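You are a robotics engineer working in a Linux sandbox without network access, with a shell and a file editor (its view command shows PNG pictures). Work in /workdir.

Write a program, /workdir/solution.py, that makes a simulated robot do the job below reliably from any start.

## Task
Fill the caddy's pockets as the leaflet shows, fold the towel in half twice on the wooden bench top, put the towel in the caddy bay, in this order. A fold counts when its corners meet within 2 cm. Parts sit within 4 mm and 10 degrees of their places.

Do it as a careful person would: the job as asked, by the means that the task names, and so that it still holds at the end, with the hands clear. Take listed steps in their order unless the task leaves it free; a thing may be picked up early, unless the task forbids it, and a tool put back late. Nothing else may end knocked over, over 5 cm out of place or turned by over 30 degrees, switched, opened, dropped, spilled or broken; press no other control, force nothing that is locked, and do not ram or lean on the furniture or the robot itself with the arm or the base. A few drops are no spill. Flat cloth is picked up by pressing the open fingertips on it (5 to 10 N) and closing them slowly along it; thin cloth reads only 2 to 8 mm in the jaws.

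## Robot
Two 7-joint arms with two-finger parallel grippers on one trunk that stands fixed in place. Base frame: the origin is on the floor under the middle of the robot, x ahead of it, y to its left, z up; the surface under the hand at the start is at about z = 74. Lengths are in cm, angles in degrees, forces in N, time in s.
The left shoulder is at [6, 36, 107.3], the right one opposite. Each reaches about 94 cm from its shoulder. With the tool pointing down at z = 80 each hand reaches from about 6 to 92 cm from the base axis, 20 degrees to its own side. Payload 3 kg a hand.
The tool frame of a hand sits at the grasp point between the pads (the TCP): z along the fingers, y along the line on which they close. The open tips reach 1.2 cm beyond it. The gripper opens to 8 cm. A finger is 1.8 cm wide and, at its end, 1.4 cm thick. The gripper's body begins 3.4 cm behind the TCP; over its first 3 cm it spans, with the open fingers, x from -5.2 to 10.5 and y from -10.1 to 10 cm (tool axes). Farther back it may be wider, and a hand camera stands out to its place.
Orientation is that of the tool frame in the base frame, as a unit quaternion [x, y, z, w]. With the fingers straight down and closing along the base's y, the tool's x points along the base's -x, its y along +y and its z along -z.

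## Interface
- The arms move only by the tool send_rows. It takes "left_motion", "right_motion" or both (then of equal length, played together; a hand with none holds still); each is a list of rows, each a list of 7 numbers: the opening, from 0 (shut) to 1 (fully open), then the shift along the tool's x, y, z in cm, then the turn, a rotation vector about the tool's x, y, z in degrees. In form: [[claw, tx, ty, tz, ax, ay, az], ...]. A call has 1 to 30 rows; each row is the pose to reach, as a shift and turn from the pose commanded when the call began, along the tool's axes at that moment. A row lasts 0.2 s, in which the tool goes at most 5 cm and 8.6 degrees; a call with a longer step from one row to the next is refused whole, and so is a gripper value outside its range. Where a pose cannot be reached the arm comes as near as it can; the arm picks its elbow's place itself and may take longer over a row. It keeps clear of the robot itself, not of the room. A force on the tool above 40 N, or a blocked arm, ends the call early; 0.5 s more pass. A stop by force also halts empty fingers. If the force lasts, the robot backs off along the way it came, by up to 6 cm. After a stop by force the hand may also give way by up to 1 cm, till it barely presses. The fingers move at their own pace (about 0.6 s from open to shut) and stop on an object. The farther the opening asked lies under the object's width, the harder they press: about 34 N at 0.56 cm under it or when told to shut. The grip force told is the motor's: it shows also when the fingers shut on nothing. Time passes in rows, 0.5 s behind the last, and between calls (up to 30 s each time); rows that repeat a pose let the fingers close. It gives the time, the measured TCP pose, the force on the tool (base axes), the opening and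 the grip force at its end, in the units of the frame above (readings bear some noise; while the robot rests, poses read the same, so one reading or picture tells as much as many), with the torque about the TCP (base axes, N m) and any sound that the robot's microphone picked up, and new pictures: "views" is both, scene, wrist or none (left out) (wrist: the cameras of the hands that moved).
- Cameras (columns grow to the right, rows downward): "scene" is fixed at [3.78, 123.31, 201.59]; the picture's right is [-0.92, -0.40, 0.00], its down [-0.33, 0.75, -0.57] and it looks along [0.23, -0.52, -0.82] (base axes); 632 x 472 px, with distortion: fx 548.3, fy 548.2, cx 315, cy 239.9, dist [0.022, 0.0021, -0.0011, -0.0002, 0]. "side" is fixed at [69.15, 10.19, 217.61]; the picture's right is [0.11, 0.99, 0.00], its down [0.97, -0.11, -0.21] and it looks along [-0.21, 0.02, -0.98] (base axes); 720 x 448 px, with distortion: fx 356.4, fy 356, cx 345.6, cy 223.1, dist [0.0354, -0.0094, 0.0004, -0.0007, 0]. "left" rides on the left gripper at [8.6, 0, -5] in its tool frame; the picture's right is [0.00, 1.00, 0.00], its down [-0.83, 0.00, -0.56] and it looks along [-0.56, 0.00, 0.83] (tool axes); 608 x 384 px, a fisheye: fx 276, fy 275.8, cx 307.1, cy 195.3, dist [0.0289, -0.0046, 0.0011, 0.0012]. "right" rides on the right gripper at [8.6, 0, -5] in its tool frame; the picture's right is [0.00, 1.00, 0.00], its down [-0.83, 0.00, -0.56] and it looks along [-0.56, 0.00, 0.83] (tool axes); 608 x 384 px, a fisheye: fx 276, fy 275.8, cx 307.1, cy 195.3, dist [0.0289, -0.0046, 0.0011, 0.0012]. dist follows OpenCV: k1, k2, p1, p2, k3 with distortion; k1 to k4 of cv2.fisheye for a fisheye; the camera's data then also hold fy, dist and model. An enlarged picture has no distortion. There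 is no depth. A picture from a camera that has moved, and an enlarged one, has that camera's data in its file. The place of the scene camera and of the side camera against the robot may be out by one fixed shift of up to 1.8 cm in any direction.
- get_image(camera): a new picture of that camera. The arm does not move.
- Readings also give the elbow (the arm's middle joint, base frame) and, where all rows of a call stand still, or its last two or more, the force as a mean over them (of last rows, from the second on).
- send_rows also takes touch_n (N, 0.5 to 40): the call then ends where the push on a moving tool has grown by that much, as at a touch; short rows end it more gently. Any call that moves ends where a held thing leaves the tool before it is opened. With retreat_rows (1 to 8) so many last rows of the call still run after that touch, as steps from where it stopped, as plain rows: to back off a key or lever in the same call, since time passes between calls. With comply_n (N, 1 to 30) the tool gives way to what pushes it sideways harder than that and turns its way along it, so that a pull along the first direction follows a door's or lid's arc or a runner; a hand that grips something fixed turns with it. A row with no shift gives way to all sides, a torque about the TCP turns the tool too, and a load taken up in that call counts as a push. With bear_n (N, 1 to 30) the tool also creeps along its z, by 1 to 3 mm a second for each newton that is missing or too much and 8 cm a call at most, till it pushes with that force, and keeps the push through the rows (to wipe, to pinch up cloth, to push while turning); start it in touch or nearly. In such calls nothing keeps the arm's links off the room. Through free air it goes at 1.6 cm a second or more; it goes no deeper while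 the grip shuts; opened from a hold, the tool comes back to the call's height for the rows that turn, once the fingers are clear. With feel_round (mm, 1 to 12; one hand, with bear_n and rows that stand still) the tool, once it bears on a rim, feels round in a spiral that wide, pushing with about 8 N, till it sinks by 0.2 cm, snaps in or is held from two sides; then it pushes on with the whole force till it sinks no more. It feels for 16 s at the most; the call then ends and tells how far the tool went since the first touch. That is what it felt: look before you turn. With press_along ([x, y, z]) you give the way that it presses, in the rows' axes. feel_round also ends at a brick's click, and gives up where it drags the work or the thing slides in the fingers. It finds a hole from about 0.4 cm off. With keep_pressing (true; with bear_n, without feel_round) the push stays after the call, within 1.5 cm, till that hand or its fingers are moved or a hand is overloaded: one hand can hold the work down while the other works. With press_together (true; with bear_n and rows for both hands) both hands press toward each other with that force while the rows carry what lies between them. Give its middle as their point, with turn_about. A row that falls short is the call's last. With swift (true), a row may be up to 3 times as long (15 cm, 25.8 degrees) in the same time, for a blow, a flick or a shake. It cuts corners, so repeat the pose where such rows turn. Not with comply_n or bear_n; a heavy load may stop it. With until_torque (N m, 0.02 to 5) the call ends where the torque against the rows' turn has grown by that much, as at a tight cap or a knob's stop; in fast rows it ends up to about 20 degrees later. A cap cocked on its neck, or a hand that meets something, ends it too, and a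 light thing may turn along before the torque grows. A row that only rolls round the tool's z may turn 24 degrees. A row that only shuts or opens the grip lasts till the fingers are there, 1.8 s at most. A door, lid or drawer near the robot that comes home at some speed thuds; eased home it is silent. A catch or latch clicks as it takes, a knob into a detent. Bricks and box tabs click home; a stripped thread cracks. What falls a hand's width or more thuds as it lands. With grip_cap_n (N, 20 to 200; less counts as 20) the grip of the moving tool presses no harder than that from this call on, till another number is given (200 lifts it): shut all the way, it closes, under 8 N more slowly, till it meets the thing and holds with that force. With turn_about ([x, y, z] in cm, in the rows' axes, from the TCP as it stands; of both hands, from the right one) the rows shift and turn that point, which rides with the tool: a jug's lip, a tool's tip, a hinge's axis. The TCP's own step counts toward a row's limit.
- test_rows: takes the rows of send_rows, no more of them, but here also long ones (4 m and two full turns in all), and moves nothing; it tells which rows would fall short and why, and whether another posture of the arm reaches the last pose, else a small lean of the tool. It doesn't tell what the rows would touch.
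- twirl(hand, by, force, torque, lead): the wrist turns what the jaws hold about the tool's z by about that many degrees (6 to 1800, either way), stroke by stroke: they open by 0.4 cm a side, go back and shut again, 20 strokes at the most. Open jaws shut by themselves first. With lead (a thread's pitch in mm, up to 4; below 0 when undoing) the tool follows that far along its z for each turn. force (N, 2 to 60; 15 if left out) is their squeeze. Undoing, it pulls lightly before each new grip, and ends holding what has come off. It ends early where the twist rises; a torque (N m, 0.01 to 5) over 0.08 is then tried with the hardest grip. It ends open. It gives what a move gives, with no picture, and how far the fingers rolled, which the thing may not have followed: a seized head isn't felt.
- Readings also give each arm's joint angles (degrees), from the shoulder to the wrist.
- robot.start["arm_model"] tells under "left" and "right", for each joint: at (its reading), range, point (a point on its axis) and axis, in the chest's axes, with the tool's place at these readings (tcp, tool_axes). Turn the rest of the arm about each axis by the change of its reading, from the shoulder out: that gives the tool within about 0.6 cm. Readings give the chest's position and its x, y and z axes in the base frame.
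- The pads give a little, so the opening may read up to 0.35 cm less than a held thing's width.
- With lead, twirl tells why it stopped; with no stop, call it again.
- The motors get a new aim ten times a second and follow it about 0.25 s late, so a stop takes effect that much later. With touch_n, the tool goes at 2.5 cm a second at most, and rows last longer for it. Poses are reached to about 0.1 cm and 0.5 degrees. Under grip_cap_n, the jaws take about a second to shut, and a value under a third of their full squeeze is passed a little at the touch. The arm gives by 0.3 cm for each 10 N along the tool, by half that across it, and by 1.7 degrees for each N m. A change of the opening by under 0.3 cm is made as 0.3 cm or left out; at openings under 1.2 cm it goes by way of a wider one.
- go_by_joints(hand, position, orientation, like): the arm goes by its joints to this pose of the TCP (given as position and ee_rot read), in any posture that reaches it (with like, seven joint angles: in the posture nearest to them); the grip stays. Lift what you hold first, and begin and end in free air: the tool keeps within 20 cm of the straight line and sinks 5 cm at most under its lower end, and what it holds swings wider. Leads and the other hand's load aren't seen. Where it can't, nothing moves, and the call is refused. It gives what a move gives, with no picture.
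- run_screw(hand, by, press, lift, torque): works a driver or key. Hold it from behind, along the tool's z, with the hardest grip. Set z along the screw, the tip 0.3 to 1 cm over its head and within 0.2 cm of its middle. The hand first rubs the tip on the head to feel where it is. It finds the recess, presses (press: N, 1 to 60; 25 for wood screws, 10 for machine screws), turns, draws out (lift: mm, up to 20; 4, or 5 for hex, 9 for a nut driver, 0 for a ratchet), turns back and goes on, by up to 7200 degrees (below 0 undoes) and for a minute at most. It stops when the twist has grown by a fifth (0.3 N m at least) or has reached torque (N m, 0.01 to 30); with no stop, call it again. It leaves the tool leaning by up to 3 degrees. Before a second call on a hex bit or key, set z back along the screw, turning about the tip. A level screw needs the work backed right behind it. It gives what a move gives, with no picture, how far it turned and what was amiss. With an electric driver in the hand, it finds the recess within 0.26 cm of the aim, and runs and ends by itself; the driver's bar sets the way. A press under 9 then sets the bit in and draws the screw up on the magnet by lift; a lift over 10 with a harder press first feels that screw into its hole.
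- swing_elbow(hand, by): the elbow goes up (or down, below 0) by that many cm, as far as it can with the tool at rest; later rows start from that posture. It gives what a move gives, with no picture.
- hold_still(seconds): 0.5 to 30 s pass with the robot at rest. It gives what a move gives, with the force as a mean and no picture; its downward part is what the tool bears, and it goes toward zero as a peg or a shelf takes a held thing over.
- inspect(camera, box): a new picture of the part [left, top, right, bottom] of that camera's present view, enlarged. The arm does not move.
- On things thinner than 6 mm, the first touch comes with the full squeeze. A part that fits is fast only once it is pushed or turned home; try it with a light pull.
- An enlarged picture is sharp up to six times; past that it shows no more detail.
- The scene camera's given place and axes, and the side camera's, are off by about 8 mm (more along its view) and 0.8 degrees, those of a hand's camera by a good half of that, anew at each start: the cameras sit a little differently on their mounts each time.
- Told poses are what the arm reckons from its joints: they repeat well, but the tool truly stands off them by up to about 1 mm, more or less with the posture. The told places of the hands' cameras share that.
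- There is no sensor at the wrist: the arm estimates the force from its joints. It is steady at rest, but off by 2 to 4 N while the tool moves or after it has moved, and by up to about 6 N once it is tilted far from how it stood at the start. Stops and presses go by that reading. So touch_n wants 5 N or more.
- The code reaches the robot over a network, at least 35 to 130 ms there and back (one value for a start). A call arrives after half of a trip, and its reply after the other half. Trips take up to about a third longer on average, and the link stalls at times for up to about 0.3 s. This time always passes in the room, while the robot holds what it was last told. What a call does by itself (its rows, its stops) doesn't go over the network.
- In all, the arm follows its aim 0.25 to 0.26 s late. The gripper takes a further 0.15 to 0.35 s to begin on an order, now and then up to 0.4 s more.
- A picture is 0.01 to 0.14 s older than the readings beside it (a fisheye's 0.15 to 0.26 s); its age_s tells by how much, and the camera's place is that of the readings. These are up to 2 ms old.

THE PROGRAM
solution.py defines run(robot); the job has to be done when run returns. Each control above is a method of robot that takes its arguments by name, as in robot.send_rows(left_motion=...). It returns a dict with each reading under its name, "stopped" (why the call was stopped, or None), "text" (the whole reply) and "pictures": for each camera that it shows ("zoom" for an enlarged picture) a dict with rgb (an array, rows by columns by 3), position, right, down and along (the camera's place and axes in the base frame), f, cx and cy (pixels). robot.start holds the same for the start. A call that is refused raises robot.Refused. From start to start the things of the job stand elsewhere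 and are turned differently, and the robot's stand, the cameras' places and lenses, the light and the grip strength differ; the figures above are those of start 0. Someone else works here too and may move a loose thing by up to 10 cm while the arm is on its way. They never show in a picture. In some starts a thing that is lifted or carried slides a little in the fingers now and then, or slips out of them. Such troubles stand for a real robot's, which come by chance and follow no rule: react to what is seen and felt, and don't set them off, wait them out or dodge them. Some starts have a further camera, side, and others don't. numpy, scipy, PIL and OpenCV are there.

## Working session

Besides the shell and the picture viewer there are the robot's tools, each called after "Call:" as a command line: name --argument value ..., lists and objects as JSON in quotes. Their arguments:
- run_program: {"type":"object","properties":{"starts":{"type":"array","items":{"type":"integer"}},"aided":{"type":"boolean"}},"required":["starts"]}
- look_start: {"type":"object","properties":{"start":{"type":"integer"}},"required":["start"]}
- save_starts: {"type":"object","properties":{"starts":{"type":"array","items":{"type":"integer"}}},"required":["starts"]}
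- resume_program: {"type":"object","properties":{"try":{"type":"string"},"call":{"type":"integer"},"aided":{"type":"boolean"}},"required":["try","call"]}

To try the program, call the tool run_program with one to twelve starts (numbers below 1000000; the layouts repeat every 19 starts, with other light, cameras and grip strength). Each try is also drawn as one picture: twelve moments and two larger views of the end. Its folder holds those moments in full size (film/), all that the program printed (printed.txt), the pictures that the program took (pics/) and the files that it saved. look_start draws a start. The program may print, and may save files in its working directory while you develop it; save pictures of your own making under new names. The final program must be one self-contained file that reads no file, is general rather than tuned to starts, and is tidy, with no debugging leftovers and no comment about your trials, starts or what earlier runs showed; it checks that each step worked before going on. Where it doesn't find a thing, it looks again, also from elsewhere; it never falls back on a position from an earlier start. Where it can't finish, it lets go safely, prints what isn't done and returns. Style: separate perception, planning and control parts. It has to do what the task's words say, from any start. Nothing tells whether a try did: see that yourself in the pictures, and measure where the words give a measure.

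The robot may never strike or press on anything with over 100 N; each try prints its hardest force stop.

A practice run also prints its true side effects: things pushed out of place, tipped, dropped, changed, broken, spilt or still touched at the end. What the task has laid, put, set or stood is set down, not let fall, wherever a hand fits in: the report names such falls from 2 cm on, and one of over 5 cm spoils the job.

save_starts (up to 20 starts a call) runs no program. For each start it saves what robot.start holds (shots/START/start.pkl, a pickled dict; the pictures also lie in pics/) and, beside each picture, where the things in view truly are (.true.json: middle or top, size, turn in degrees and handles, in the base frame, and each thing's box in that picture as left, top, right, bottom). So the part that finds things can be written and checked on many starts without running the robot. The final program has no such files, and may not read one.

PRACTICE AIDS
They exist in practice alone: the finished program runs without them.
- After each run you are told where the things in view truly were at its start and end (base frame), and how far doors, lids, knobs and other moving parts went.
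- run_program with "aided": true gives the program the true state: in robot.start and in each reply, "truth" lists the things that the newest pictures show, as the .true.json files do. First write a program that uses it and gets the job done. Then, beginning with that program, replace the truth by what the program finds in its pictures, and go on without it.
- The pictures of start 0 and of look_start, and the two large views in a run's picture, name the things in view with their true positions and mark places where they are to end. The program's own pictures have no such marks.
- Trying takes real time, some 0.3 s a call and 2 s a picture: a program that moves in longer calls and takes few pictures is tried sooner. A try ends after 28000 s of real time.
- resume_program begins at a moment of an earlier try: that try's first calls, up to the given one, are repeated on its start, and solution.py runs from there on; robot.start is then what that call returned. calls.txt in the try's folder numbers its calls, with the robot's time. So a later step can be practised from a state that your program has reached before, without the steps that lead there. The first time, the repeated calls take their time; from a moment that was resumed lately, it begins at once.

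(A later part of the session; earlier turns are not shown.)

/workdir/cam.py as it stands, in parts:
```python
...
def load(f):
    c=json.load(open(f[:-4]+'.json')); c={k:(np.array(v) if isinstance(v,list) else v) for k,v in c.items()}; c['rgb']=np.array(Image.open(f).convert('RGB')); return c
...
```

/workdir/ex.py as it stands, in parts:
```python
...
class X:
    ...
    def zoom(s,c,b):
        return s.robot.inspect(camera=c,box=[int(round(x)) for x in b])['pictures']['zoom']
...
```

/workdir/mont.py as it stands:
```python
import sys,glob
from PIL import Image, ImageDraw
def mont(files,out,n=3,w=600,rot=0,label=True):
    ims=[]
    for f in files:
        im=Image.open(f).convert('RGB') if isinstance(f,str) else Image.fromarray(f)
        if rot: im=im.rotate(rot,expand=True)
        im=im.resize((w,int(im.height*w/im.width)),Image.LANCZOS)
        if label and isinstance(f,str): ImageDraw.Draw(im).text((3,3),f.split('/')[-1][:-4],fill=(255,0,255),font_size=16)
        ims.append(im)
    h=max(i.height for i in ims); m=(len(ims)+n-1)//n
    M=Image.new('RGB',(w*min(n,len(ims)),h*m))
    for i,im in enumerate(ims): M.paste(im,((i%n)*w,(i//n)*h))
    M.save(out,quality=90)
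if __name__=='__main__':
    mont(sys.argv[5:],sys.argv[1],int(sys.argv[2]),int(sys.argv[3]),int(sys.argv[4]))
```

Call:
run_program --starts '[19,29,20,21,22,23,24,25,27,28,31,33]' --aided true

```text
start 19: the program ran to its end; ended at 27 s after 43 calls; force stops 0; side effects: none; picture: runs/029_start19/film.png
truly, at the start (base frame, cm): spare servo middle [42.7, -13.2, 77.2], turned -90.0 degrees; grease pot middle [53.1, -10.1, 77.6], turned -118.0 degrees; fuse case middle [38.1, -13.2, 77.3], turned -90.0 degrees; spare motor middle [47.7, -13.2, 78.5], turned -90.0 degrees; purple cell middle [62.9, -11.0, 78.6], turned -90.0 degrees; purple cell middle [62.9, -15.4, 78.6], turned -90.0 degrees; battery pack middle [54.4, -23.1, 75.0], turned -175.0 degrees; towel middle [50.5, 39.5, 76.1], its own corners [[55.9, 37.6, 74.1], [53.2, 50.4, 75.6], [51.2, 48.2, 74.1], [39.9, 30.4, 74.1]], 25% lying open; wooden bench top top [67.5, 37.0, 74.0], turned 90.0 degrees; caddy bay top [50.5, 13.0, 74.6], turned -90.0 degrees; spares board middle [50.5, -13.2, 75.2], turned -90.0 degrees; pit kit leaflet middle [80.0, 23.4, 87.3], turned -94.0 degrees; pit caddy middle [50.5, 9.0, 75.5], turned -90.0 degrees; cube relay middle [62.7, -51.1, 76.9], turned -90.0 degrees
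truly, at the end (base frame, cm): spare servo middle [42.7, -13.2, 77.2], turned -90.0 degrees; grease pot middle [53.1, -10.1, 77.6], turned -118.0 degrees; fuse case middle [38.1, -13.2, 77.3], turned -90.0 degrees; spare motor middle [47.7, -13.2, 78.5], turned -90.0 degrees; purple cell middle [62.9, -11.0, 78.6], turned -90.0 degrees; purple cell middle [62.9, -15.4, 78.6], turned -90.0 degrees; battery pack middle [54.4, -23.1, 75.0], turned -175.0 degrees; towel middle [50.5, 39.5, 76.1], its own corners [[55.9, 37.6, 74.1], [53.2, 50.4, 75.6], [51.2, 48.2, 74.1], [39.9, 30.4, 74.1]], 25% lying open; wooden bench top top [67.5, 37.0, 74.0], turned 90.0 degrees; caddy bay top [50.5, 13.0, 74.6], turned -90.0 degrees; pit caddy middle [50.5, 9.0, 75.5], turned -90.0 degrees; spares board middle [50.5, -13.2, 75.2], turned -90.0 degrees; folded team t-shirt middle [48.9, 77.7, 77.1], turned -89.0 degrees; team t-shirt middle [78.5, 60.8, 76.6], its own corners (two of the hem, then the upper outer ends) [[84.0, 63.1, 74.6], [81.4, 58.5, 74.2], [77.6, 64.2, 74.1], [78.6, 46.2, 74.7]], the middle of its top edge [74.5, 57.0, 74.2], 20% lying open; folded team t-shirt middle [49.8, 78.2, 75.0], turned -91.0 degrees; pit kit leaflet middle [80.0, 23.4, 87.3], turned -94.0 degrees

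start 29: the program ran to its end; ended at 26 s after 43 calls; force stops 0; side effects: none; picture: runs/029_start29/film.png
truly, at the start (base frame, cm): spare servo middle [43.5, -20.9, 75.0], turned 11.0 degrees; grease pot middle [55.8, -21.7, 75.6], turned -1.0 degrees; fuse case middle [36.2, -15.5, 77.3], turned 76.0 degrees; spare motor middle [47.7, -13.2, 78.5], turned -90.0 degrees; purple cell middle [51.6, -6.1, 77.5], turned -112.0 degrees; purple cell middle [62.9, -15.4, 78.6], turned -90.0 degrees; battery pack middle [58.0, -13.2, 78.7], turned -90.0 degrees; towel middle [47.7, 41.5, 76.1], its own corners [[51.8, 41.7, 74.1], [51.8, 52.9, 74.1], [53.7, 45.0, 77.9], [45.4, 34.4, 75.9]], 24% lying open; wooden bench top top [67.5, 37.0, 74.0], turned 90.0 degrees; caddy bay top [50.5, 13.0, 74.6], turned -90.0 degrees; spares board middle [50.5, -13.2, 75.2], turned -90.0 degrees; pit caddy middle [50.5, 9.1, 75.5], turned -90.0 degrees; pit kit leaflet middle [83.1, 22.3, 87.3], turned -98.0 degrees
truly, at the end (base frame, cm): spare servo middle [43.5, -20.9, 75.0], turned 11.0 degrees; grease pot middle [55.8, -21.7, 75.6], turned -1.0 degrees; fuse case middle [36.2, -15.5, 77.3], turned 76.0 degrees; spare motor middle [47.7, -13.2, 78.5], turned -90.0 degrees; purple cell middle [51.6, -6.1, 77.5], turned -112.0 degrees; purple cell middle [62.9, -15.4, 78.6], turned -90.0 degrees; battery pack middle [58.0, -13.2, 78.7], turned -90.0 degrees; towel middle [47.7, 41.5, 76.1], its own corners [[51.8, 41.7, 74.1], [51.8, 52.9, 74.1], [53.7, 45.0, 77.9], [45.4, 34.4, 75.9]], 24% lying open; wooden bench top top [67.5, 37.0, 74.0], turned 90.0 degrees; caddy bay top [50.5, 13.0, 74.6], turned -90.0 degrees; pit caddy middle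 [50.5, 9.1, 75.5], turned -90.0 degrees; spares board middle [50.5, -13.2, 75.2], turned -90.0 degrees; folded team t-shirt middle [48.9, 77.7, 77.1], turned -89.0 degrees; team t-shirt middle [78.5, 60.8, 76.6], its own corners (two of the hem, then the upper outer ends) [[84.0, 63.1, 74.6], [81.4, 58.5, 74.2], [77.6, 64.2, 74.1], [78.6, 46.2, 74.7]], the middle of its top edge [74.5, 57.0, 74.2], 20% lying open; folded team t-shirt middle [49.8, 78.2, 75.0], turned -91.0 degrees; pit kit leaflet middle [83.1, 22.3, 87.3], turned -98.0 degrees

start 20: the program ran to its end; ended at 12 s after 5 calls; force stops 0; side effects: none; picture: runs/029_start20/film.png
truly, at the start (base frame, cm): spare servo middle [42.7, -13.2, 77.2], turned -90.0 degrees; grease pot middle [53.1, -13.2, 77.6], turned -90.0 degrees; fuse case middle [33.2, -6.3, 75.1], turned 42.0 degrees; spare motor middle [47.6, -10.3, 78.5], turned -105.0 degrees; purple cell middle [62.9, -11.0, 78.6], turned -90.0 degrees; purple cell middle [62.9, -15.4, 78.6], turned -90.0 degrees; battery pack middle [58.0, -13.2, 78.7], turned -90.0 degrees; towel middle [54.8, 45.4, 75.9], its own corners [[59.0, 45.1, 74.1], [61.9, 56.2, 74.1], [54.7, 58.2, 74.1], [41.8, 39.1, 74.1]], 31% lying open; wooden bench top top [67.5, 37.0, 74.0], turned 90.0 degrees; caddy bay top [50.5, 13.0, 74.6], turned -90.0 degrees; pit caddy middle [50.5, 9.0, 75.5], turned -90.0 degrees; spares board middle [50.5, -13.2, 75.2], turned -90.0 degrees; pit kit leaflet middle [79.9, 22.0, 87.3], turned -86.0 degrees; team t-shirt middle [78.5, 60.8, 76.6], its own corners (two of the hem, then the upper outer ends) [[84.0, 63.1, 74.6], [81.4, 58.5, 74.2], [77.6, 64.2, 74.1], [78.6, 46.2, 74.7]], the middle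 of its top edge [74.5, 57.0, 74.2], 20% lying open; folded team t-shirt middle [48.9, 77.7, 77.1], turned -89.0 degrees
truly, at the end (base frame, cm): spare servo middle [42.7, -13.2, 77.2], turned -90.0 degrees; grease pot middle [53.1, -13.2, 77.6], turned -90.0 degrees; fuse case middle [33.2, -6.3, 75.1], turned 42.0 degrees; spare motor middle [47.6, -10.3, 78.5], turned -105.0 degrees; purple cell middle [62.9, -11.0, 78.6], turned -90.0 degrees; purple cell middle [62.9, -15.4, 78.6], turned -90.0 degrees; battery pack middle [58.0, -13.2, 78.7], turned -90.0 degrees; towel middle [54.8, 45.4, 75.9], its own corners [[59.0, 45.1, 74.1], [61.9, 56.2, 74.1], [54.7, 58.2, 74.1], [41.8, 39.1, 74.1]], 31% lying open; wooden bench top top [67.5, 37.0, 74.0], turned 90.0 degrees; caddy bay top [50.5, 13.0, 74.6], turned -90.0 degrees; spares board middle [50.5, -13.2, 75.2], turned -90.0 degrees; pit caddy middle [50.5, 9.0, 75.5], turned -90.0 degrees; folded team t-shirt middle [48.9, 77.7, 77.1], turned -89.0 degrees; team t-shirt middle [78.5, 60.8, 76.6], its own corners (two of the hem, then the upper outer ends) [[84.0, 63.1, 74.6], [81.4, 58.5, 74.2], [77.6, 64.2, 74.1], [78.6, 46.2, 74.7]], the middle of its top edge [74.5, 57.0, 74.2], 20% lying open; folded team t-shirt middle [49.8, 78.2, 75.0], turned -91.0 degrees; pit kit leaflet middle [79.9, 22.0, 87.3], turned -86.0 degrees

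start 21: the program ran to its end; ended at 13 s after 5 calls; force stops 0; side effects: none; picture: runs/029_start21/film.png
truly, at the start (base frame, cm): spare servo middle [44.0, -21.7, 75.0], turned -19.0 degrees; grease pot middle [56.8, -9.5, 77.6], turned 35.0 degrees; fuse case middle [36.4, -13.7, 77.3], turned 28.0 degrees; spare motor middle [47.7, -13.2, 78.5], turned -90.0 degrees; purple cell middle [62.9, -11.0, 78.6], turned -90.0 degrees; purple cell middle [62.9, -15.4, 78.6], turned -90.0 degrees; battery pack middle [54.8, -17.6, 78.7], turned -174.0 degrees; towel middle [52.2, 44.3, 75.9], its own corners [[57.2, 44.0, 74.1], [56.6, 54.1, 74.1], [54.0, 54.0, 74.1], [40.0, 39.6, 74.1]], 32% lying open; wooden bench top top [67.5, 37.0, 74.0], turned 90.0 degrees; caddy bay top [50.5, 13.0, 74.6], turned -90.0 degrees; spares board middle [50.5, -13.2, 75.2], turned -90.0 degrees; pit caddy middle [50.5, 9.0, 75.5], turned -90.0 degrees; pit kit leaflet middle [79.1, 20.9, 87.3], turned -94.0 degrees
truly, at the end (base frame, cm): spare servo middle [44.0, -21.7, 75.0], turned -19.0 degrees; grease pot middle [56.8, -9.5, 77.6], turned 35.0 degrees; fuse case middle [36.4, -13.7, 77.3], turned 28.0 degrees; spare motor middle [47.7, -13.2, 78.5], turned -90.0 degrees; purple cell middle [62.9, -11.0, 78.6], turned -90.0 degrees; purple cell middle [62.9, -15.4, 78.6], turned -90.0 degrees; battery pack middle [54.8, -17.6, 78.7], turned -174.0 degrees; towel middle [52.2, 44.3, 75.9], its own corners [[57.2, 44.0, 74.1], [56.6, 54.1, 74.1], [54.0, 54.0, 74.1], [40.0, 39.6, 74.1]], 32% lying open; wooden bench top top [67.5, 37.0, 74.0], turned 90.0 degrees; caddy bay top [50.5, 13.0, 74.6], turned -90.0 degrees; spares board middle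 [50.5, -13.2, 75.2], turned -90.0 degrees; pit caddy middle [50.5, 9.0, 75.5], turned -90.0 degrees; folded team t-shirt middle [48.9, 77.7, 77.1], turned -89.0 degrees; team t-shirt middle [78.5, 60.8, 76.6], its own corners (two of the hem, then the upper outer ends) [[84.0, 63.1, 74.6], [81.4, 58.5, 74.2], [77.6, 64.2, 74.1], [78.6, 46.2, 74.7]], the middle of its top edge [74.5, 57.0, 74.2], 20% lying open; folded team t-shirt middle [49.8, 78.2, 75.0], turned -91.0 degrees; pit kit leaflet middle [79.1, 20.9, 87.3], turned -94.0 degrees

start 22: the program ran to its end; ended at 13 s after 5 calls; force stops 0; side effects: none; picture: runs/029_start22/film.png
truly, at the start (base frame, cm): spare servo middle [46.2, -16.7, 77.2], turned 16.0 degrees; grease pot middle [52.4, -15.8, 77.6], turned 5.0 degrees; fuse case middle [35.1, -20.6, 75.1], turned 160.0 degrees; spare motor middle [48.2, -9.2, 78.5], turned 167.0 degrees; purple cell middle [54.4, -11.1, 78.6], turned -104.0 degrees; purple cell middle [69.5, -16.7, 75.0], turned -93.0 degrees; battery pack middle [57.9, -12.9, 78.7], turned -92.0 degrees; towel middle [52.5, 35.1, 76.1], its own corners [[56.4, 35.0, 74.1], [60.4, 42.8, 76.9], [53.2, 43.9, 74.1], [42.4, 27.0, 74.1]], 24% lying open; wooden bench top top [67.5, 37.0, 74.0], turned 90.0 degrees; caddy bay top [50.5, 13.0, 74.6], turned -90.0 degrees; spares board middle [50.4, -12.6, 75.2], turned -92.0 degrees; pit caddy middle [50.5, 9.0, 75.5], turned -90.0 degrees; pit kit leaflet middle [80.2, 21.6, 87.3], turned -85.0 degrees
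truly, at the end (base frame, cm): spare servo middle [46.2, -16.7, 77.2], turned 16.0 degrees; grease pot middle [52.4, -15.8, 77.6], turned 5.0 degrees; fuse case middle [35.1, -20.6, 75.1], turned 160.0 degrees; spare motor middle [48.2, -9.2, 78.5], turned 167.0 degrees; purple cell middle [54.4, -11.1, 78.6], turned -104.0 degrees; purple cell middle [69.5, -16.7, 75.0], turned -93.0 degrees; battery pack middle [57.9, -12.9, 78.7], turned -92.0 degrees; towel middle [52.5, 35.1, 76.1], its own corners [[56.4, 35.0, 74.1], [60.4, 42.8, 76.9], [53.2, 43.9, 74.1], [42.4, 27.0, 74.1]], 24% lying open; wooden bench top top [67.5, 37.0, 74.0], turned 90.0 degrees; caddy bay top [50.5, 13.0, 74.6], turned -90.0 degrees; spares board middle [50.4, -12.6, 75.2], turned -92.0 degrees; pit caddy middle [50.5, 9.0, 75.5], turned -90.0 degrees; folded team t-shirt middle [48.9, 77.7, 77.1], turned -89.0 degrees; team t-shirt middle [78.5, 60.8, 76.6], its own corners (two of the hem, then the upper outer ends) [[84.0, 63.1, 74.6], [81.4, 58.5, 74.2], [77.6, 64.2, 74.1], [78.6, 46.2, 74.7]], the middle of its top edge [74.5, 57.0, 74.2], 20% lying open; folded team t-shirt middle [49.8, 78.2, 75.0], turned -91.0 degrees; pit kit leaflet middle [80.2, 21.6, 87.3], turned -85.0 degrees

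start 23: the program ran to its end; ended at 13 s after 5 calls; force stops 0; side effects: none; picture: runs/029_start23/film.png
truly, at the start (base frame, cm): spare servo middle [42.7, -13.2, 77.2], turned -90.0 degrees; grease pot middle [53.5, -16.1, 77.6], turned -141.0 degrees; fuse case middle [36.0, -17.2, 77.3], turned 131.0 degrees; spare motor middle [47.7, -13.2, 78.5], turned -90.0 degrees; purple cell middle [47.2, -21.6, 75.0], turned -176.0 degrees; purple cell middle [69.8, -12.9, 75.1], turned -91.0 degrees; battery pack middle [58.9, -16.4, 78.7], turned 81.0 degrees; towel middle [50.9, 35.7, 75.7], its own corners [[56.0, 35.6, 74.1], [56.3, 45.3, 77.2], [48.7, 45.8, 74.1], [41.6, 23.5, 74.1]], 30% lying open; wooden bench top top [67.5, 37.0, 74.0], turned 90.0 degrees; caddy bay top [50.5, 13.0, 74.6], turned -90.0 degrees; pit kit leaflet middle [80.3, 20.9, 87.3], turned -99.0 degrees; spares board middle [50.5, -13.2, 75.2], turned -90.0 degrees; pit caddy middle [50.5, 9.0, 75.5], turned -90.0 degrees; team t-shirt middle [78.5, 60.8, 76.6], its own corners (two of the hem, then the upper outer ends) [[84.0, 63.1, 74.6], [81.4, 58.5, 74.2], [77.6, 64.2, 74.1], [78.6, 46.2, 74.7]], the middle of its top edge [74.5, 57.0, 74.2], 20% lying open
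truly, at the end (base frame, cm): spare servo middle [42.7, -13.2, 77.2], turned -90.0 degrees; grease pot middle [53.5, -16.1, 77.6], turned -141.0 degrees; fuse case middle [36.0, -17.2, 77.3], turned 131.0 degrees; spare motor middle [47.7, -13.2, 78.5], turned -90.0 degrees; purple cell middle [47.2, -21.6, 75.0], turned -176.0 degrees; purple cell middle [69.8, -12.9, 75.1], turned -91.0 degrees; battery pack middle [58.9, -16.4, 78.7], turned 81.0 degrees; towel middle [50.9, 35.7, 75.7], its own corners [[56.0, 35.6, 74.1], [56.3, 45.3, 77.2], [48.7, 45.8, 74.1], [41.6, 23.5, 74.1]], 30% lying open; wooden bench top top [67.5, 37.0, 74.0], turned 90.0 degrees; caddy bay top [50.5, 13.0, 74.6], turned -90.0 degrees; spares board middle [50.5, -13.2, 75.2], turned -90.0 degrees; pit caddy middle [50.5, 9.0, 75.5], turned -90.0 degrees; folded team t-shirt middle [48.9, 77.7, 77.1], turned -89.0 degrees; team t-shirt middle [78.5, 60.8, 76.6], its own corners (two of the hem, then the upper outer ends) [[84.0, 63.1, 74.6], [81.4, 58.5, 74.2], [77.6, 64.2, 74.1], [78.6, 46.2, 74.7]], the middle of its top edge [74.5, 57.0, 74.2], 20% lying open; folded team t-shirt middle [49.8, 78.2, 75.0], turned -91.0 degrees; pit kit leaflet middle [80.3, 20.9, 87.3], turned -99.0 degrees

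start 24: the program ran to its end; ended at 12 s after 5 calls; force stops 0; side effects: none; picture: runs/029_start24/film.png
truly, at the start (base frame, cm): spare servo middle [42.7, -13.2, 77.2], turned -90.0 degrees; grease pot middle [38.2, -9.7, 77.6], turned 153.0 degrees; fuse case middle [37.9, -19.7, 76.8], turned 127.0 degrees; spare motor middle [48.9, -12.0, 78.5], turned 73.0 degrees; purple cell middle [62.9, -11.0, 78.6], turned -90.0 degrees; purple cell middle [62.9, -15.4, 78.6], turned -90.0 degrees; battery pack middle [58.0, -13.2, 78.7], turned -90.0 degrees; towel middle [49.2, 39.3, 76.3], its own corners [[54.3, 40.2, 74.1], [52.4, 51.7, 75.2], [55.0, 40.7, 78.5], [40.0, 29.4, 74.1]], 24% lying open; wooden bench top top [67.5, 37.0, 74.0], turned 90.0 degrees; caddy bay top [50.5, 13.0, 74.6], turned -90.0 degrees; spares board middle [50.5, -13.2, 75.2], turned -90.0 degrees; pit caddy middle [50.5, 9.0, 75.5], turned -90.0 degrees; pit kit leaflet middle [82.2, 23.5, 87.3], turned -85.0 degrees; team t-shirt middle [78.5, 60.8, 76.6], its own corners (two of the hem, then the upper outer ends) [[84.0, 63.1, 74.6], [81.4, 58.5, 74.2], [77.6, 64.2, 74.1], [78.6, 46.2, 74.7]], the middle of its top edge [74.5, 57.0, 74.2], 20% lying open; folded team t-shirt middle [48.9, 77.7, 77.1], turned -89.0 degrees; cube relay middle [62.7, -51.1, 76.9], turned -90.0 degrees
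truly, at the end (base frame, cm): spare servo middle [42.7, -13.2, 77.2], turned -90.0 degrees; grease pot middle [38.2, -9.7, 77.6], turned 153.0 degrees; fuse case middle [37.9, -19.7, 76.8], turned 127.0 degrees; spare motor middle [48.9, -12.0, 78.5], turned 73.0 degrees; purple cell middle [62.9, -11.0, 78.6], turned -90.0 degrees; purple cell middle [62.9, -15.4, 78.6], turned -90.0 degrees; battery pack middle [58.0, -13.2, 78.7], turned -90.0 degrees; towel middle [49.2, 39.3, 76.3], its own corners [[54.3, 40.2, 74.1], [52.4, 51.7, 75.2], [55.0, 40.7, 78.5], [40.0, 29.4, 74.1]], 24% lying open; wooden bench top top [67.5, 37.0, 74.0], turned 90.0 degrees; caddy bay top [50.5, 13.0, 74.6], turned -90.0 degrees; spares board middle [50.5, -13.2, 75.2], turned -90.0 degrees; pit caddy middle [50.5, 9.0, 75.5], turned -90.0 degrees; folded team t-shirt middle [48.9, 77.7, 77.1], turned -89.0 degrees; team t-shirt middle [78.5, 60.8, 76.6], its own corners (two of the hem, then the upper outer ends) [[84.0, 63.1, 74.6], [81.4, 58.5, 74.2], [77.6, 64.2, 74.1], [78.6, 46.2, 74.7]], the middle of its top edge [74.5, 57.0, 74.2], 20% lying open; folded team t-shirt middle [49.8, 78.2, 75.0], turned -91.0 degrees; cube relay middle [62.7, -51.1, 76.9], turned -90.0 degrees

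start 25: the program ran to its end; ended at 12 s after 5 calls; force stops 0; side effects: none; picture: runs/029_start25/film.png
truly, at the start (base frame, cm): spare servo middle [42.7, -13.2, 77.2], turned -90.0 degrees; grease pot middle [59.2, -13.7, 77.6], turned -150.0 degrees; fuse case middle [39.9, -21.4, 75.1], turned 18.0 degrees; spare motor middle [69.5, -22.0, 75.8], turned 43.0 degrees; purple cell middle [58.5, -8.9, 78.6], turned -13.0 degrees; purple cell middle [54.3, -17.5, 78.6], turned -76.0 degrees; battery pack middle [47.5, -12.7, 78.7], turned -95.0 degrees; towel middle [46.9, 39.3, 76.2], its own corners [[51.7, 39.6, 74.1], [49.4, 50.8, 74.1], [49.2, 47.7, 76.1], [37.5, 30.6, 74.1]], 24% lying open; wooden bench top top [67.5, 37.0, 74.0], turned 90.0 degrees; caddy bay top [50.5, 13.0, 74.6], turned -90.0 degrees; spares board middle [50.5, -13.2, 75.2], turned -90.0 degrees; pit caddy middle [50.5, 9.0, 75.5], turned -90.0 degrees; pit kit leaflet middle [77.9, 23.6, 87.3], turned -90.0 degrees; team t-shirt middle [78.5, 60.8, 76.6], its own corners (two of the hem, then the upper outer ends) [[84.0, 63.1, 74.6], [81.4, 58.5, 74.2], [77.6, 64.2, 74.1], [78.6, 46.2, 74.7]], the middle of its top edge [74.5, 57.0, 74.2], 20% lying open
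truly, at the end (base frame, cm): spare servo middle [42.7, -13.2, 77.2], turned -90.0 degrees; grease pot middle [59.2, -13.7, 77.6], turned -150.0 degrees; fuse case middle [39.9, -21.4, 75.1], turned 18.0 degrees; spare motor middle [69.5, -22.0, 75.8], turned 43.0 degrees; purple cell middle [58.5, -8.9, 78.6], turned -13.0 degrees; purple cell middle [54.3, -17.5, 78.6], turned -76.0 degrees; battery pack middle [47.5, -12.7, 78.7], turned -95.0 degrees; towel middle [46.9, 39.3, 76.2], its own corners [[51.7, 39.6, 74.1], [49.4, 50.8, 74.1], [49.2, 47.7, 76.1], [37.5, 30.6, 74.1]], 24% lying open; wooden bench top top [67.5, 37.0, 74.0], turned 90.0 degrees; caddy bay top [50.5, 13.0, 74.6], turned -90.0 degrees; spares board middle [50.5, -13.2, 75.2], turned -90.0 degrees; pit caddy middle [50.5, 9.0, 75.5], turned -90.0 degrees; folded team t-shirt middle [48.9, 77.7, 77.1], turned -89.0 degrees; team t-shirt middle [78.5, 60.8, 76.6], its own corners (two of the hem, then the upper outer ends) [[84.0, 63.1, 74.6], [81.4, 58.5, 74.2], [77.6, 64.2, 74.1], [78.6, 46.2, 74.7]], the middle of its top edge [74.5, 57.0, 74.2], 20% lying open; folded team t-shirt middle [49.8, 78.2, 75.0], turned -91.0 degrees; pit kit leaflet middle [77.9, 23.6, 87.3], turned -90.0 degrees

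start 27: the program ran to its end; ended at 13 s after 5 calls; force stops 0; side effects: none; picture: runs/029_start27/film.png
truly, at the start (base frame, cm): spare servo middle [42.7, -23.2, 77.2], turned -90.0 degrees; grease pot middle [53.1, -23.2, 77.6], turned -90.0 degrees; fuse case middle [38.1, -23.2, 77.3], turned -90.0 degrees; spare motor middle [47.7, -23.2, 78.5], turned -90.0 degrees; purple cell middle [62.9, -21.0, 78.6], turned -90.0 degrees; purple cell middle [53.6, -19.1, 78.6], turned 79.0 degrees; battery pack middle [59.0, -27.6, 78.7], turned 101.0 degrees; towel middle [52.0, 27.7, 76.4], its own corners [[56.3, 28.9, 74.1], [53.9, 37.5, 77.1], [54.2, 24.8, 80.7], [42.1, 21.7, 74.1]], 24% lying open; wooden bench top top [67.5, 27.0, 74.0], turned 90.0 degrees; caddy bay top [50.5, 3.0, 74.6], turned -90.0 degrees; spares board middle [50.5, -23.2, 75.2], turned -90.0 degrees; pit kit leaflet middle [79.2, 14.2, 87.3], turned -90.0 degrees; pit caddy middle [50.5, -1.0, 75.5], turned -90.0 degrees; cube relay middle [62.7, -61.1, 76.9], turned -90.0 degrees
truly, at the end (base frame, cm): spare servo middle [42.7, -23.2, 77.2], turned -90.0 degrees; grease pot middle [53.1, -23.2, 77.6], turned -90.0 degrees; fuse case middle [38.1, -23.2, 77.3], turned -90.0 degrees; spare motor middle [47.7, -23.2, 78.5], turned -90.0 degrees; purple cell middle [62.9, -21.0, 78.6], turned -90.0 degrees; purple cell middle [53.6, -19.1, 78.6], turned 79.0 degrees; battery pack middle [59.0, -27.6, 78.7], turned 101.0 degrees; towel middle [52.0, 27.7, 76.4], its own corners [[56.3, 28.9, 74.1], [53.9, 37.5, 77.1], [54.2, 24.8, 80.7], [42.1, 21.7, 74.1]], 24% lying open; wooden bench top top [67.5, 27.0, 74.0], turned 90.0 degrees; caddy bay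 top [50.5, 3.0, 74.6], turned -90.0 degrees; spares board middle [50.5, -23.2, 75.2], turned -90.0 degrees; pit caddy middle [50.5, -1.0, 75.5], turned -90.0 degrees; folded team t-shirt middle [48.9, 67.7, 77.1], turned -89.0 degrees; team t-shirt middle [78.5, 50.8, 76.6], its own corners (two of the hem, then the upper outer ends) [[84.0, 53.1, 74.6], [81.4, 48.5, 74.2], [77.6, 54.2, 74.1], [78.6, 36.2, 74.7]], the middle of its top edge [74.5, 47.0, 74.2], 20% lying open; folded team t-shirt middle [49.8, 68.2, 75.0], turned -91.0 degrees; pit kit leaflet middle [79.2, 14.2, 87.3], turned -90.0 degrees

start 28: the program ran to its end; ended at 13 s after 5 calls; force stops 0; side effects: none; picture: runs/029_start28/film.png
truly, at the start (base frame, cm): spare servo middle [42.7, -3.2, 77.2], turned -90.0 degrees; grease pot middle [53.1, -3.2, 77.6], turned -90.0 degrees; fuse case middle [38.1, -3.2, 77.3], turned -90.0 degrees; spare motor middle [47.7, -3.2, 78.5], turned -90.0 degrees; purple cell middle [54.4, 3.9, 77.5], turned 73.0 degrees; purple cell middle [49.1, -11.2, 75.0], turned -1.0 degrees; battery pack middle [68.1, -12.8, 75.0], turned -156.0 degrees; towel middle [52.3, 48.5, 76.1], its own corners [[57.5, 46.5, 74.1], [57.4, 59.9, 77.2], [48.6, 55.7, 74.1], [42.9, 38.4, 74.1]], 27% lying open; wooden bench top top [67.5, 47.0, 74.0], turned 90.0 degrees; caddy bay top [50.5, 23.0, 74.6], turned -90.0 degrees; spares board middle [50.5, -3.2, 75.2], turned -90.0 degrees; pit caddy middle [50.5, 19.0, 75.5], turned -90.0 degrees; pit kit leaflet middle [79.4, 30.6, 87.3], turned -93.0 degrees; cube relay middle [62.7, -41.2, 76.9], turned -90.0 degrees; driver module middle [68.3, -41.4, 76.6], turned -90.0 degrees; green fuse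 middle [73.9, -40.8, 76.7], turned -90.0 degrees
truly, at the end (base frame, cm): spare servo middle [42.7, -3.2, 77.2], turned -90.0 degrees; grease pot middle [53.1, -3.2, 77.6], turned -90.0 degrees; fuse case middle [38.1, -3.2, 77.3], turned -90.0 degrees; spare motor middle [47.7, -3.2, 78.5], turned -90.0 degrees; purple cell middle [54.4, 3.9, 77.5], turned 73.0 degrees; purple cell middle [49.1, -11.2, 75.0], turned -1.0 degrees; battery pack middle [68.1, -12.8, 75.0], turned -156.0 degrees; towel middle [52.3, 48.5, 76.1], its own corners [[57.5, 46.5, 74.1], [57.4, 59.9, 77.2], [48.6, 55.7, 74.1], [42.9, 38.4, 74.1]], 27% lying open; wooden bench top top [67.5, 47.0, 74.0], turned 90.0 degrees; caddy bay top [50.5, 23.0, 74.6], turned -90.0 degrees; spares board middle [50.5, -3.2, 75.2], turned -90.0 degrees; pit caddy middle [50.5, 19.0, 75.5], turned -90.0 degrees; folded team t-shirt middle [49.0, 87.7, 77.1], turned -89.0 degrees; team t-shirt middle [78.5, 70.8, 76.6], its own corners (two of the hem, then the upper outer ends) [[84.0, 73.1, 74.6], [81.4, 68.4, 74.2], [77.6, 74.2, 74.1], [78.7, 56.2, 74.7]], the middle of its top edge [74.5, 67.0, 74.2], 20% lying open; folded team t-shirt middle [49.8, 88.2, 75.0], turned -91.0 degrees; pit kit leaflet middle [79.4, 30.6, 87.3], turned -93.0 degrees

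start 31: the program ran to its end; ended at 13 s after 5 calls; force stops 0; side effects: none; picture: runs/029_start31/film.png
truly, at the start (base frame, cm): spare servo middle [39.8, -6.8, 76.4], turned -180.0 degrees; grease pot middle [53.1, -13.2, 77.6], turned -90.0 degrees; fuse case middle [35.8, -16.2, 77.3], turned 150.0 degrees; spare motor middle [42.5, -14.8, 78.5], turned -131.0 degrees; purple cell middle [62.9, -11.0, 78.6], turned -90.0 degrees; purple cell middle [62.9, -15.4, 78.6], turned -90.0 degrees; battery pack middle [58.0, -13.2, 78.7], turned -90.0 degrees; towel middle [48.8, 39.6, 76.0], its own corners [[53.9, 40.0, 74.1], [57.4, 47.2, 76.4], [52.7, 42.4, 78.2], [37.4, 31.2, 74.1]], 25% lying open; wooden bench top top [67.5, 37.0, 74.0], turned 90.0 degrees; caddy bay top [50.5, 13.0, 74.6], turned -90.0 degrees; spares board middle [50.5, -13.2, 75.2], turned -90.0 degrees; pit kit leaflet middle [79.9, 21.7, 87.3], turned -88.0 degrees; team t-shirt middle [78.5, 60.8, 76.6], its own corners (two of the hem, then the upper outer ends) [[84.0, 63.1, 74.6], [81.4, 58.5, 74.2], [77.6, 64.2, 74.1], [78.6, 46.2, 74.7]], the middle of its top edge [74.5, 57.0, 74.2], 20% lying open; pit caddy middle [50.5, 9.0, 75.5], turned -90.0 degrees
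truly, at the end (base frame, cm): spare servo middle [39.8, -6.8, 76.4], turned -180.0 degrees; grease pot middle [53.1, -13.2, 77.6], turned -90.0 degrees; fuse case middle [35.8, -16.2, 77.3], turned 150.0 degrees; spare motor middle [42.5, -14.8, 78.5], turned -131.0 degrees; purple cell middle [62.9, -11.0, 78.6], turned -90.0 degrees; purple cell middle [62.9, -15.4, 78.6], turned -90.0 degrees; battery pack middle [58.0, -13.2, 78.7], turned -90.0 degrees; towel middle [48.8, 39.6, 76.0], its own corners [[53.9, 40.0, 74.1], [57.4, 47.2, 76.4], [52.7, 42.4, 78.2], [37.4, 31.2, 74.1]], 25% lying open; wooden bench top top [67.5, 37.0, 74.0], turned 90.0 degrees; caddy bay top [50.5, 13.0, 74.6], turned -90.0 degrees; spares board middle [50.5, -13.2, 75.2], turned -90.0 degrees; pit caddy middle [50.5, 9.0, 75.5], turned -90.0 degrees; folded team t-shirt middle [48.9, 77.7, 77.1], turned -89.0 degrees; team t-shirt middle [78.5, 60.8, 76.6], its own corners (two of the hem, then the upper outer ends) [[84.0, 63.1, 74.6], [81.4, 58.5, 74.2], [77.6, 64.2, 74.1], [78.6, 46.2, 74.7]], the middle of its top edge [74.5, 57.0, 74.2], 20% lying open; folded team t-shirt middle [49.8, 78.2, 75.0], turned -91.0 degrees; pit kit leaflet middle [79.9, 21.7, 87.3], turned -88.0 degrees

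start 33: the program ran to its end; ended at 13 s after 5 calls; force stops 0; side effects: none; picture: runs/029_start33/film.png
truly, at the start (base frame, cm): spare servo middle [42.7, -23.8, 77.2], turned -91.0 degrees; grease pot middle [53.1, -23.9, 77.6], turned -91.0 degrees; fuse case middle [36.7, -25.1, 77.3], turned -69.0 degrees; spare motor middle [47.7, -23.9, 78.5], turned -91.0 degrees; purple cell middle [62.9, -21.9, 78.6], turned -91.0 degrees; purple cell middle [50.7, -16.5, 77.2], turned -118.0 degrees; battery pack middle [58.0, -24.0, 78.7], turned -91.0 degrees; towel middle [57.1, 34.0, 75.8], its own corners [[62.0, 33.4, 74.1], [65.2, 42.5, 77.4], [55.6, 47.1, 74.1], [43.9, 26.6, 74.1]], 31% lying open; wooden bench top top [67.5, 27.0, 74.0], turned 90.0 degrees; caddy bay top [50.5, 3.0, 74.6], turned -90.0 degrees; spares board middle [50.5, -23.9, 75.2], turned -91.0 degrees; pit caddy middle [50.5, -0.9, 75.5], turned -90.0 degrees; pit kit leaflet middle [84.4, 12.8, 87.3], turned -86.0 degrees
truly, at the end (base frame, cm): spare servo middle [42.7, -23.8, 77.2], turned -91.0 degrees; grease pot middle [53.1, -23.9, 77.6], turned -91.0 degrees; fuse case middle [36.7, -25.1, 77.3], turned -69.0 degrees; spare motor middle [47.7, -23.9, 78.5], turned -91.0 degrees; purple cell middle [62.9, -21.9, 78.6], turned -91.0 degrees; purple cell middle [50.7, -16.5, 77.2], turned -118.0 degrees; battery pack middle [58.0, -24.0, 78.7], turned -91.0 degrees; towel middle [57.1, 34.0, 75.8], its own corners [[62.0, 33.4, 74.1], [65.2, 42.5, 77.4], [55.6, 47.1, 74.1], [43.9, 26.6, 74.1]], 31% lying open; wooden bench top top [67.5, 27.0, 74.0], turned 90.0 degrees; caddy bay top [50.5, 3.0, 74.6], turned -90.0 degrees; spares board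 middle [50.5, -23.9, 75.2], turned -91.0 degrees; pit caddy middle [50.5, -0.9, 75.5], turned -90.0 degrees; folded team t-shirt middle [49.0, 67.7, 77.1], turned -89.0 degrees; team t-shirt middle [78.5, 50.8, 76.6], its own corners (two of the hem, then the upper outer ends) [[84.0, 53.1, 74.6], [81.4, 48.4, 74.2], [77.6, 54.2, 74.1], [78.7, 36.2, 74.7]], the middle of its top edge [74.5, 47.0, 74.2], 20% lying open; folded team t-shirt middle [49.8, 68.2, 75.0], turned -91.0 degrees; cube relay middle [62.7, -61.2, 76.9], turned -90.0 degrees
```

```bash
cd /workdir
cat > t1.py <<'E'
import pickle,numpy as np
from mont import mont
D=pickle.load(open('runs/029_start29/data.pkl','rb'))
print({k:v for k,v in D[1]['pictures']['right'].items() if k!='rgb'})
Z=pickle.load(open('runs/029_start19/zoom.pkl','rb'))
print(len(Z),[t and t['name'] for t,_ in Z][:11]); print({k:v for k,v in Z[0][1].items() if k!='rgb'}, Z[0][0])
mont([d['pictures']['right']['rgb'] for d in D],'v/a.jpg',3,608)
mont([z['rgb'] for t,z in Z if t],'v/b.jpg',7,280)
E
python3 t1.py
```

```text
{'position': array([ 39.86,   6.9 , 100.47]), 'right': array([ 0.8681,  0.4962, -0.0056]), 'down': array([ 0.382, -0.661,  0.646]), 'along': array([ 0.3169, -0.563 , -0.7633]), 'f': 276.0, 'cx': 307.1, 'cy': 195.3, 'fy': 275.8, 'dist': array([ 0.0289, -0.0046,  0.0011,  0.0012]), 'model': 'fisheye', 'age_s': 0.232}
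34 ['spare servo', 'grease pot', 'fuse case', 'spare motor', 'purple cell', 'purple cell', 'battery pack', 'spare servo', 'grease pot', 'fuse case', 'spare motor']
{'position': array([ 50.02, -40.95,  95.56]), 'right': array([-1.e+00, -5.e-04, -4.e-03]), 'down': array([-0.0036,  0.5677,  0.8232]), 'along': array([ 0.0018,  0.8232, -0.5677]), 'f': 1876.7, 'cx': -122.3, 'cy': 255.2, 'age_s': 0.2} {'name': 'spare servo', 'centre': [42.7, -13.2, 77.2], 'size': [5.4, 2.0, 4.2], 'yaw': -90.0, 'tilt': 0, 'foot_top_z': [75.1, 79.3]}
```

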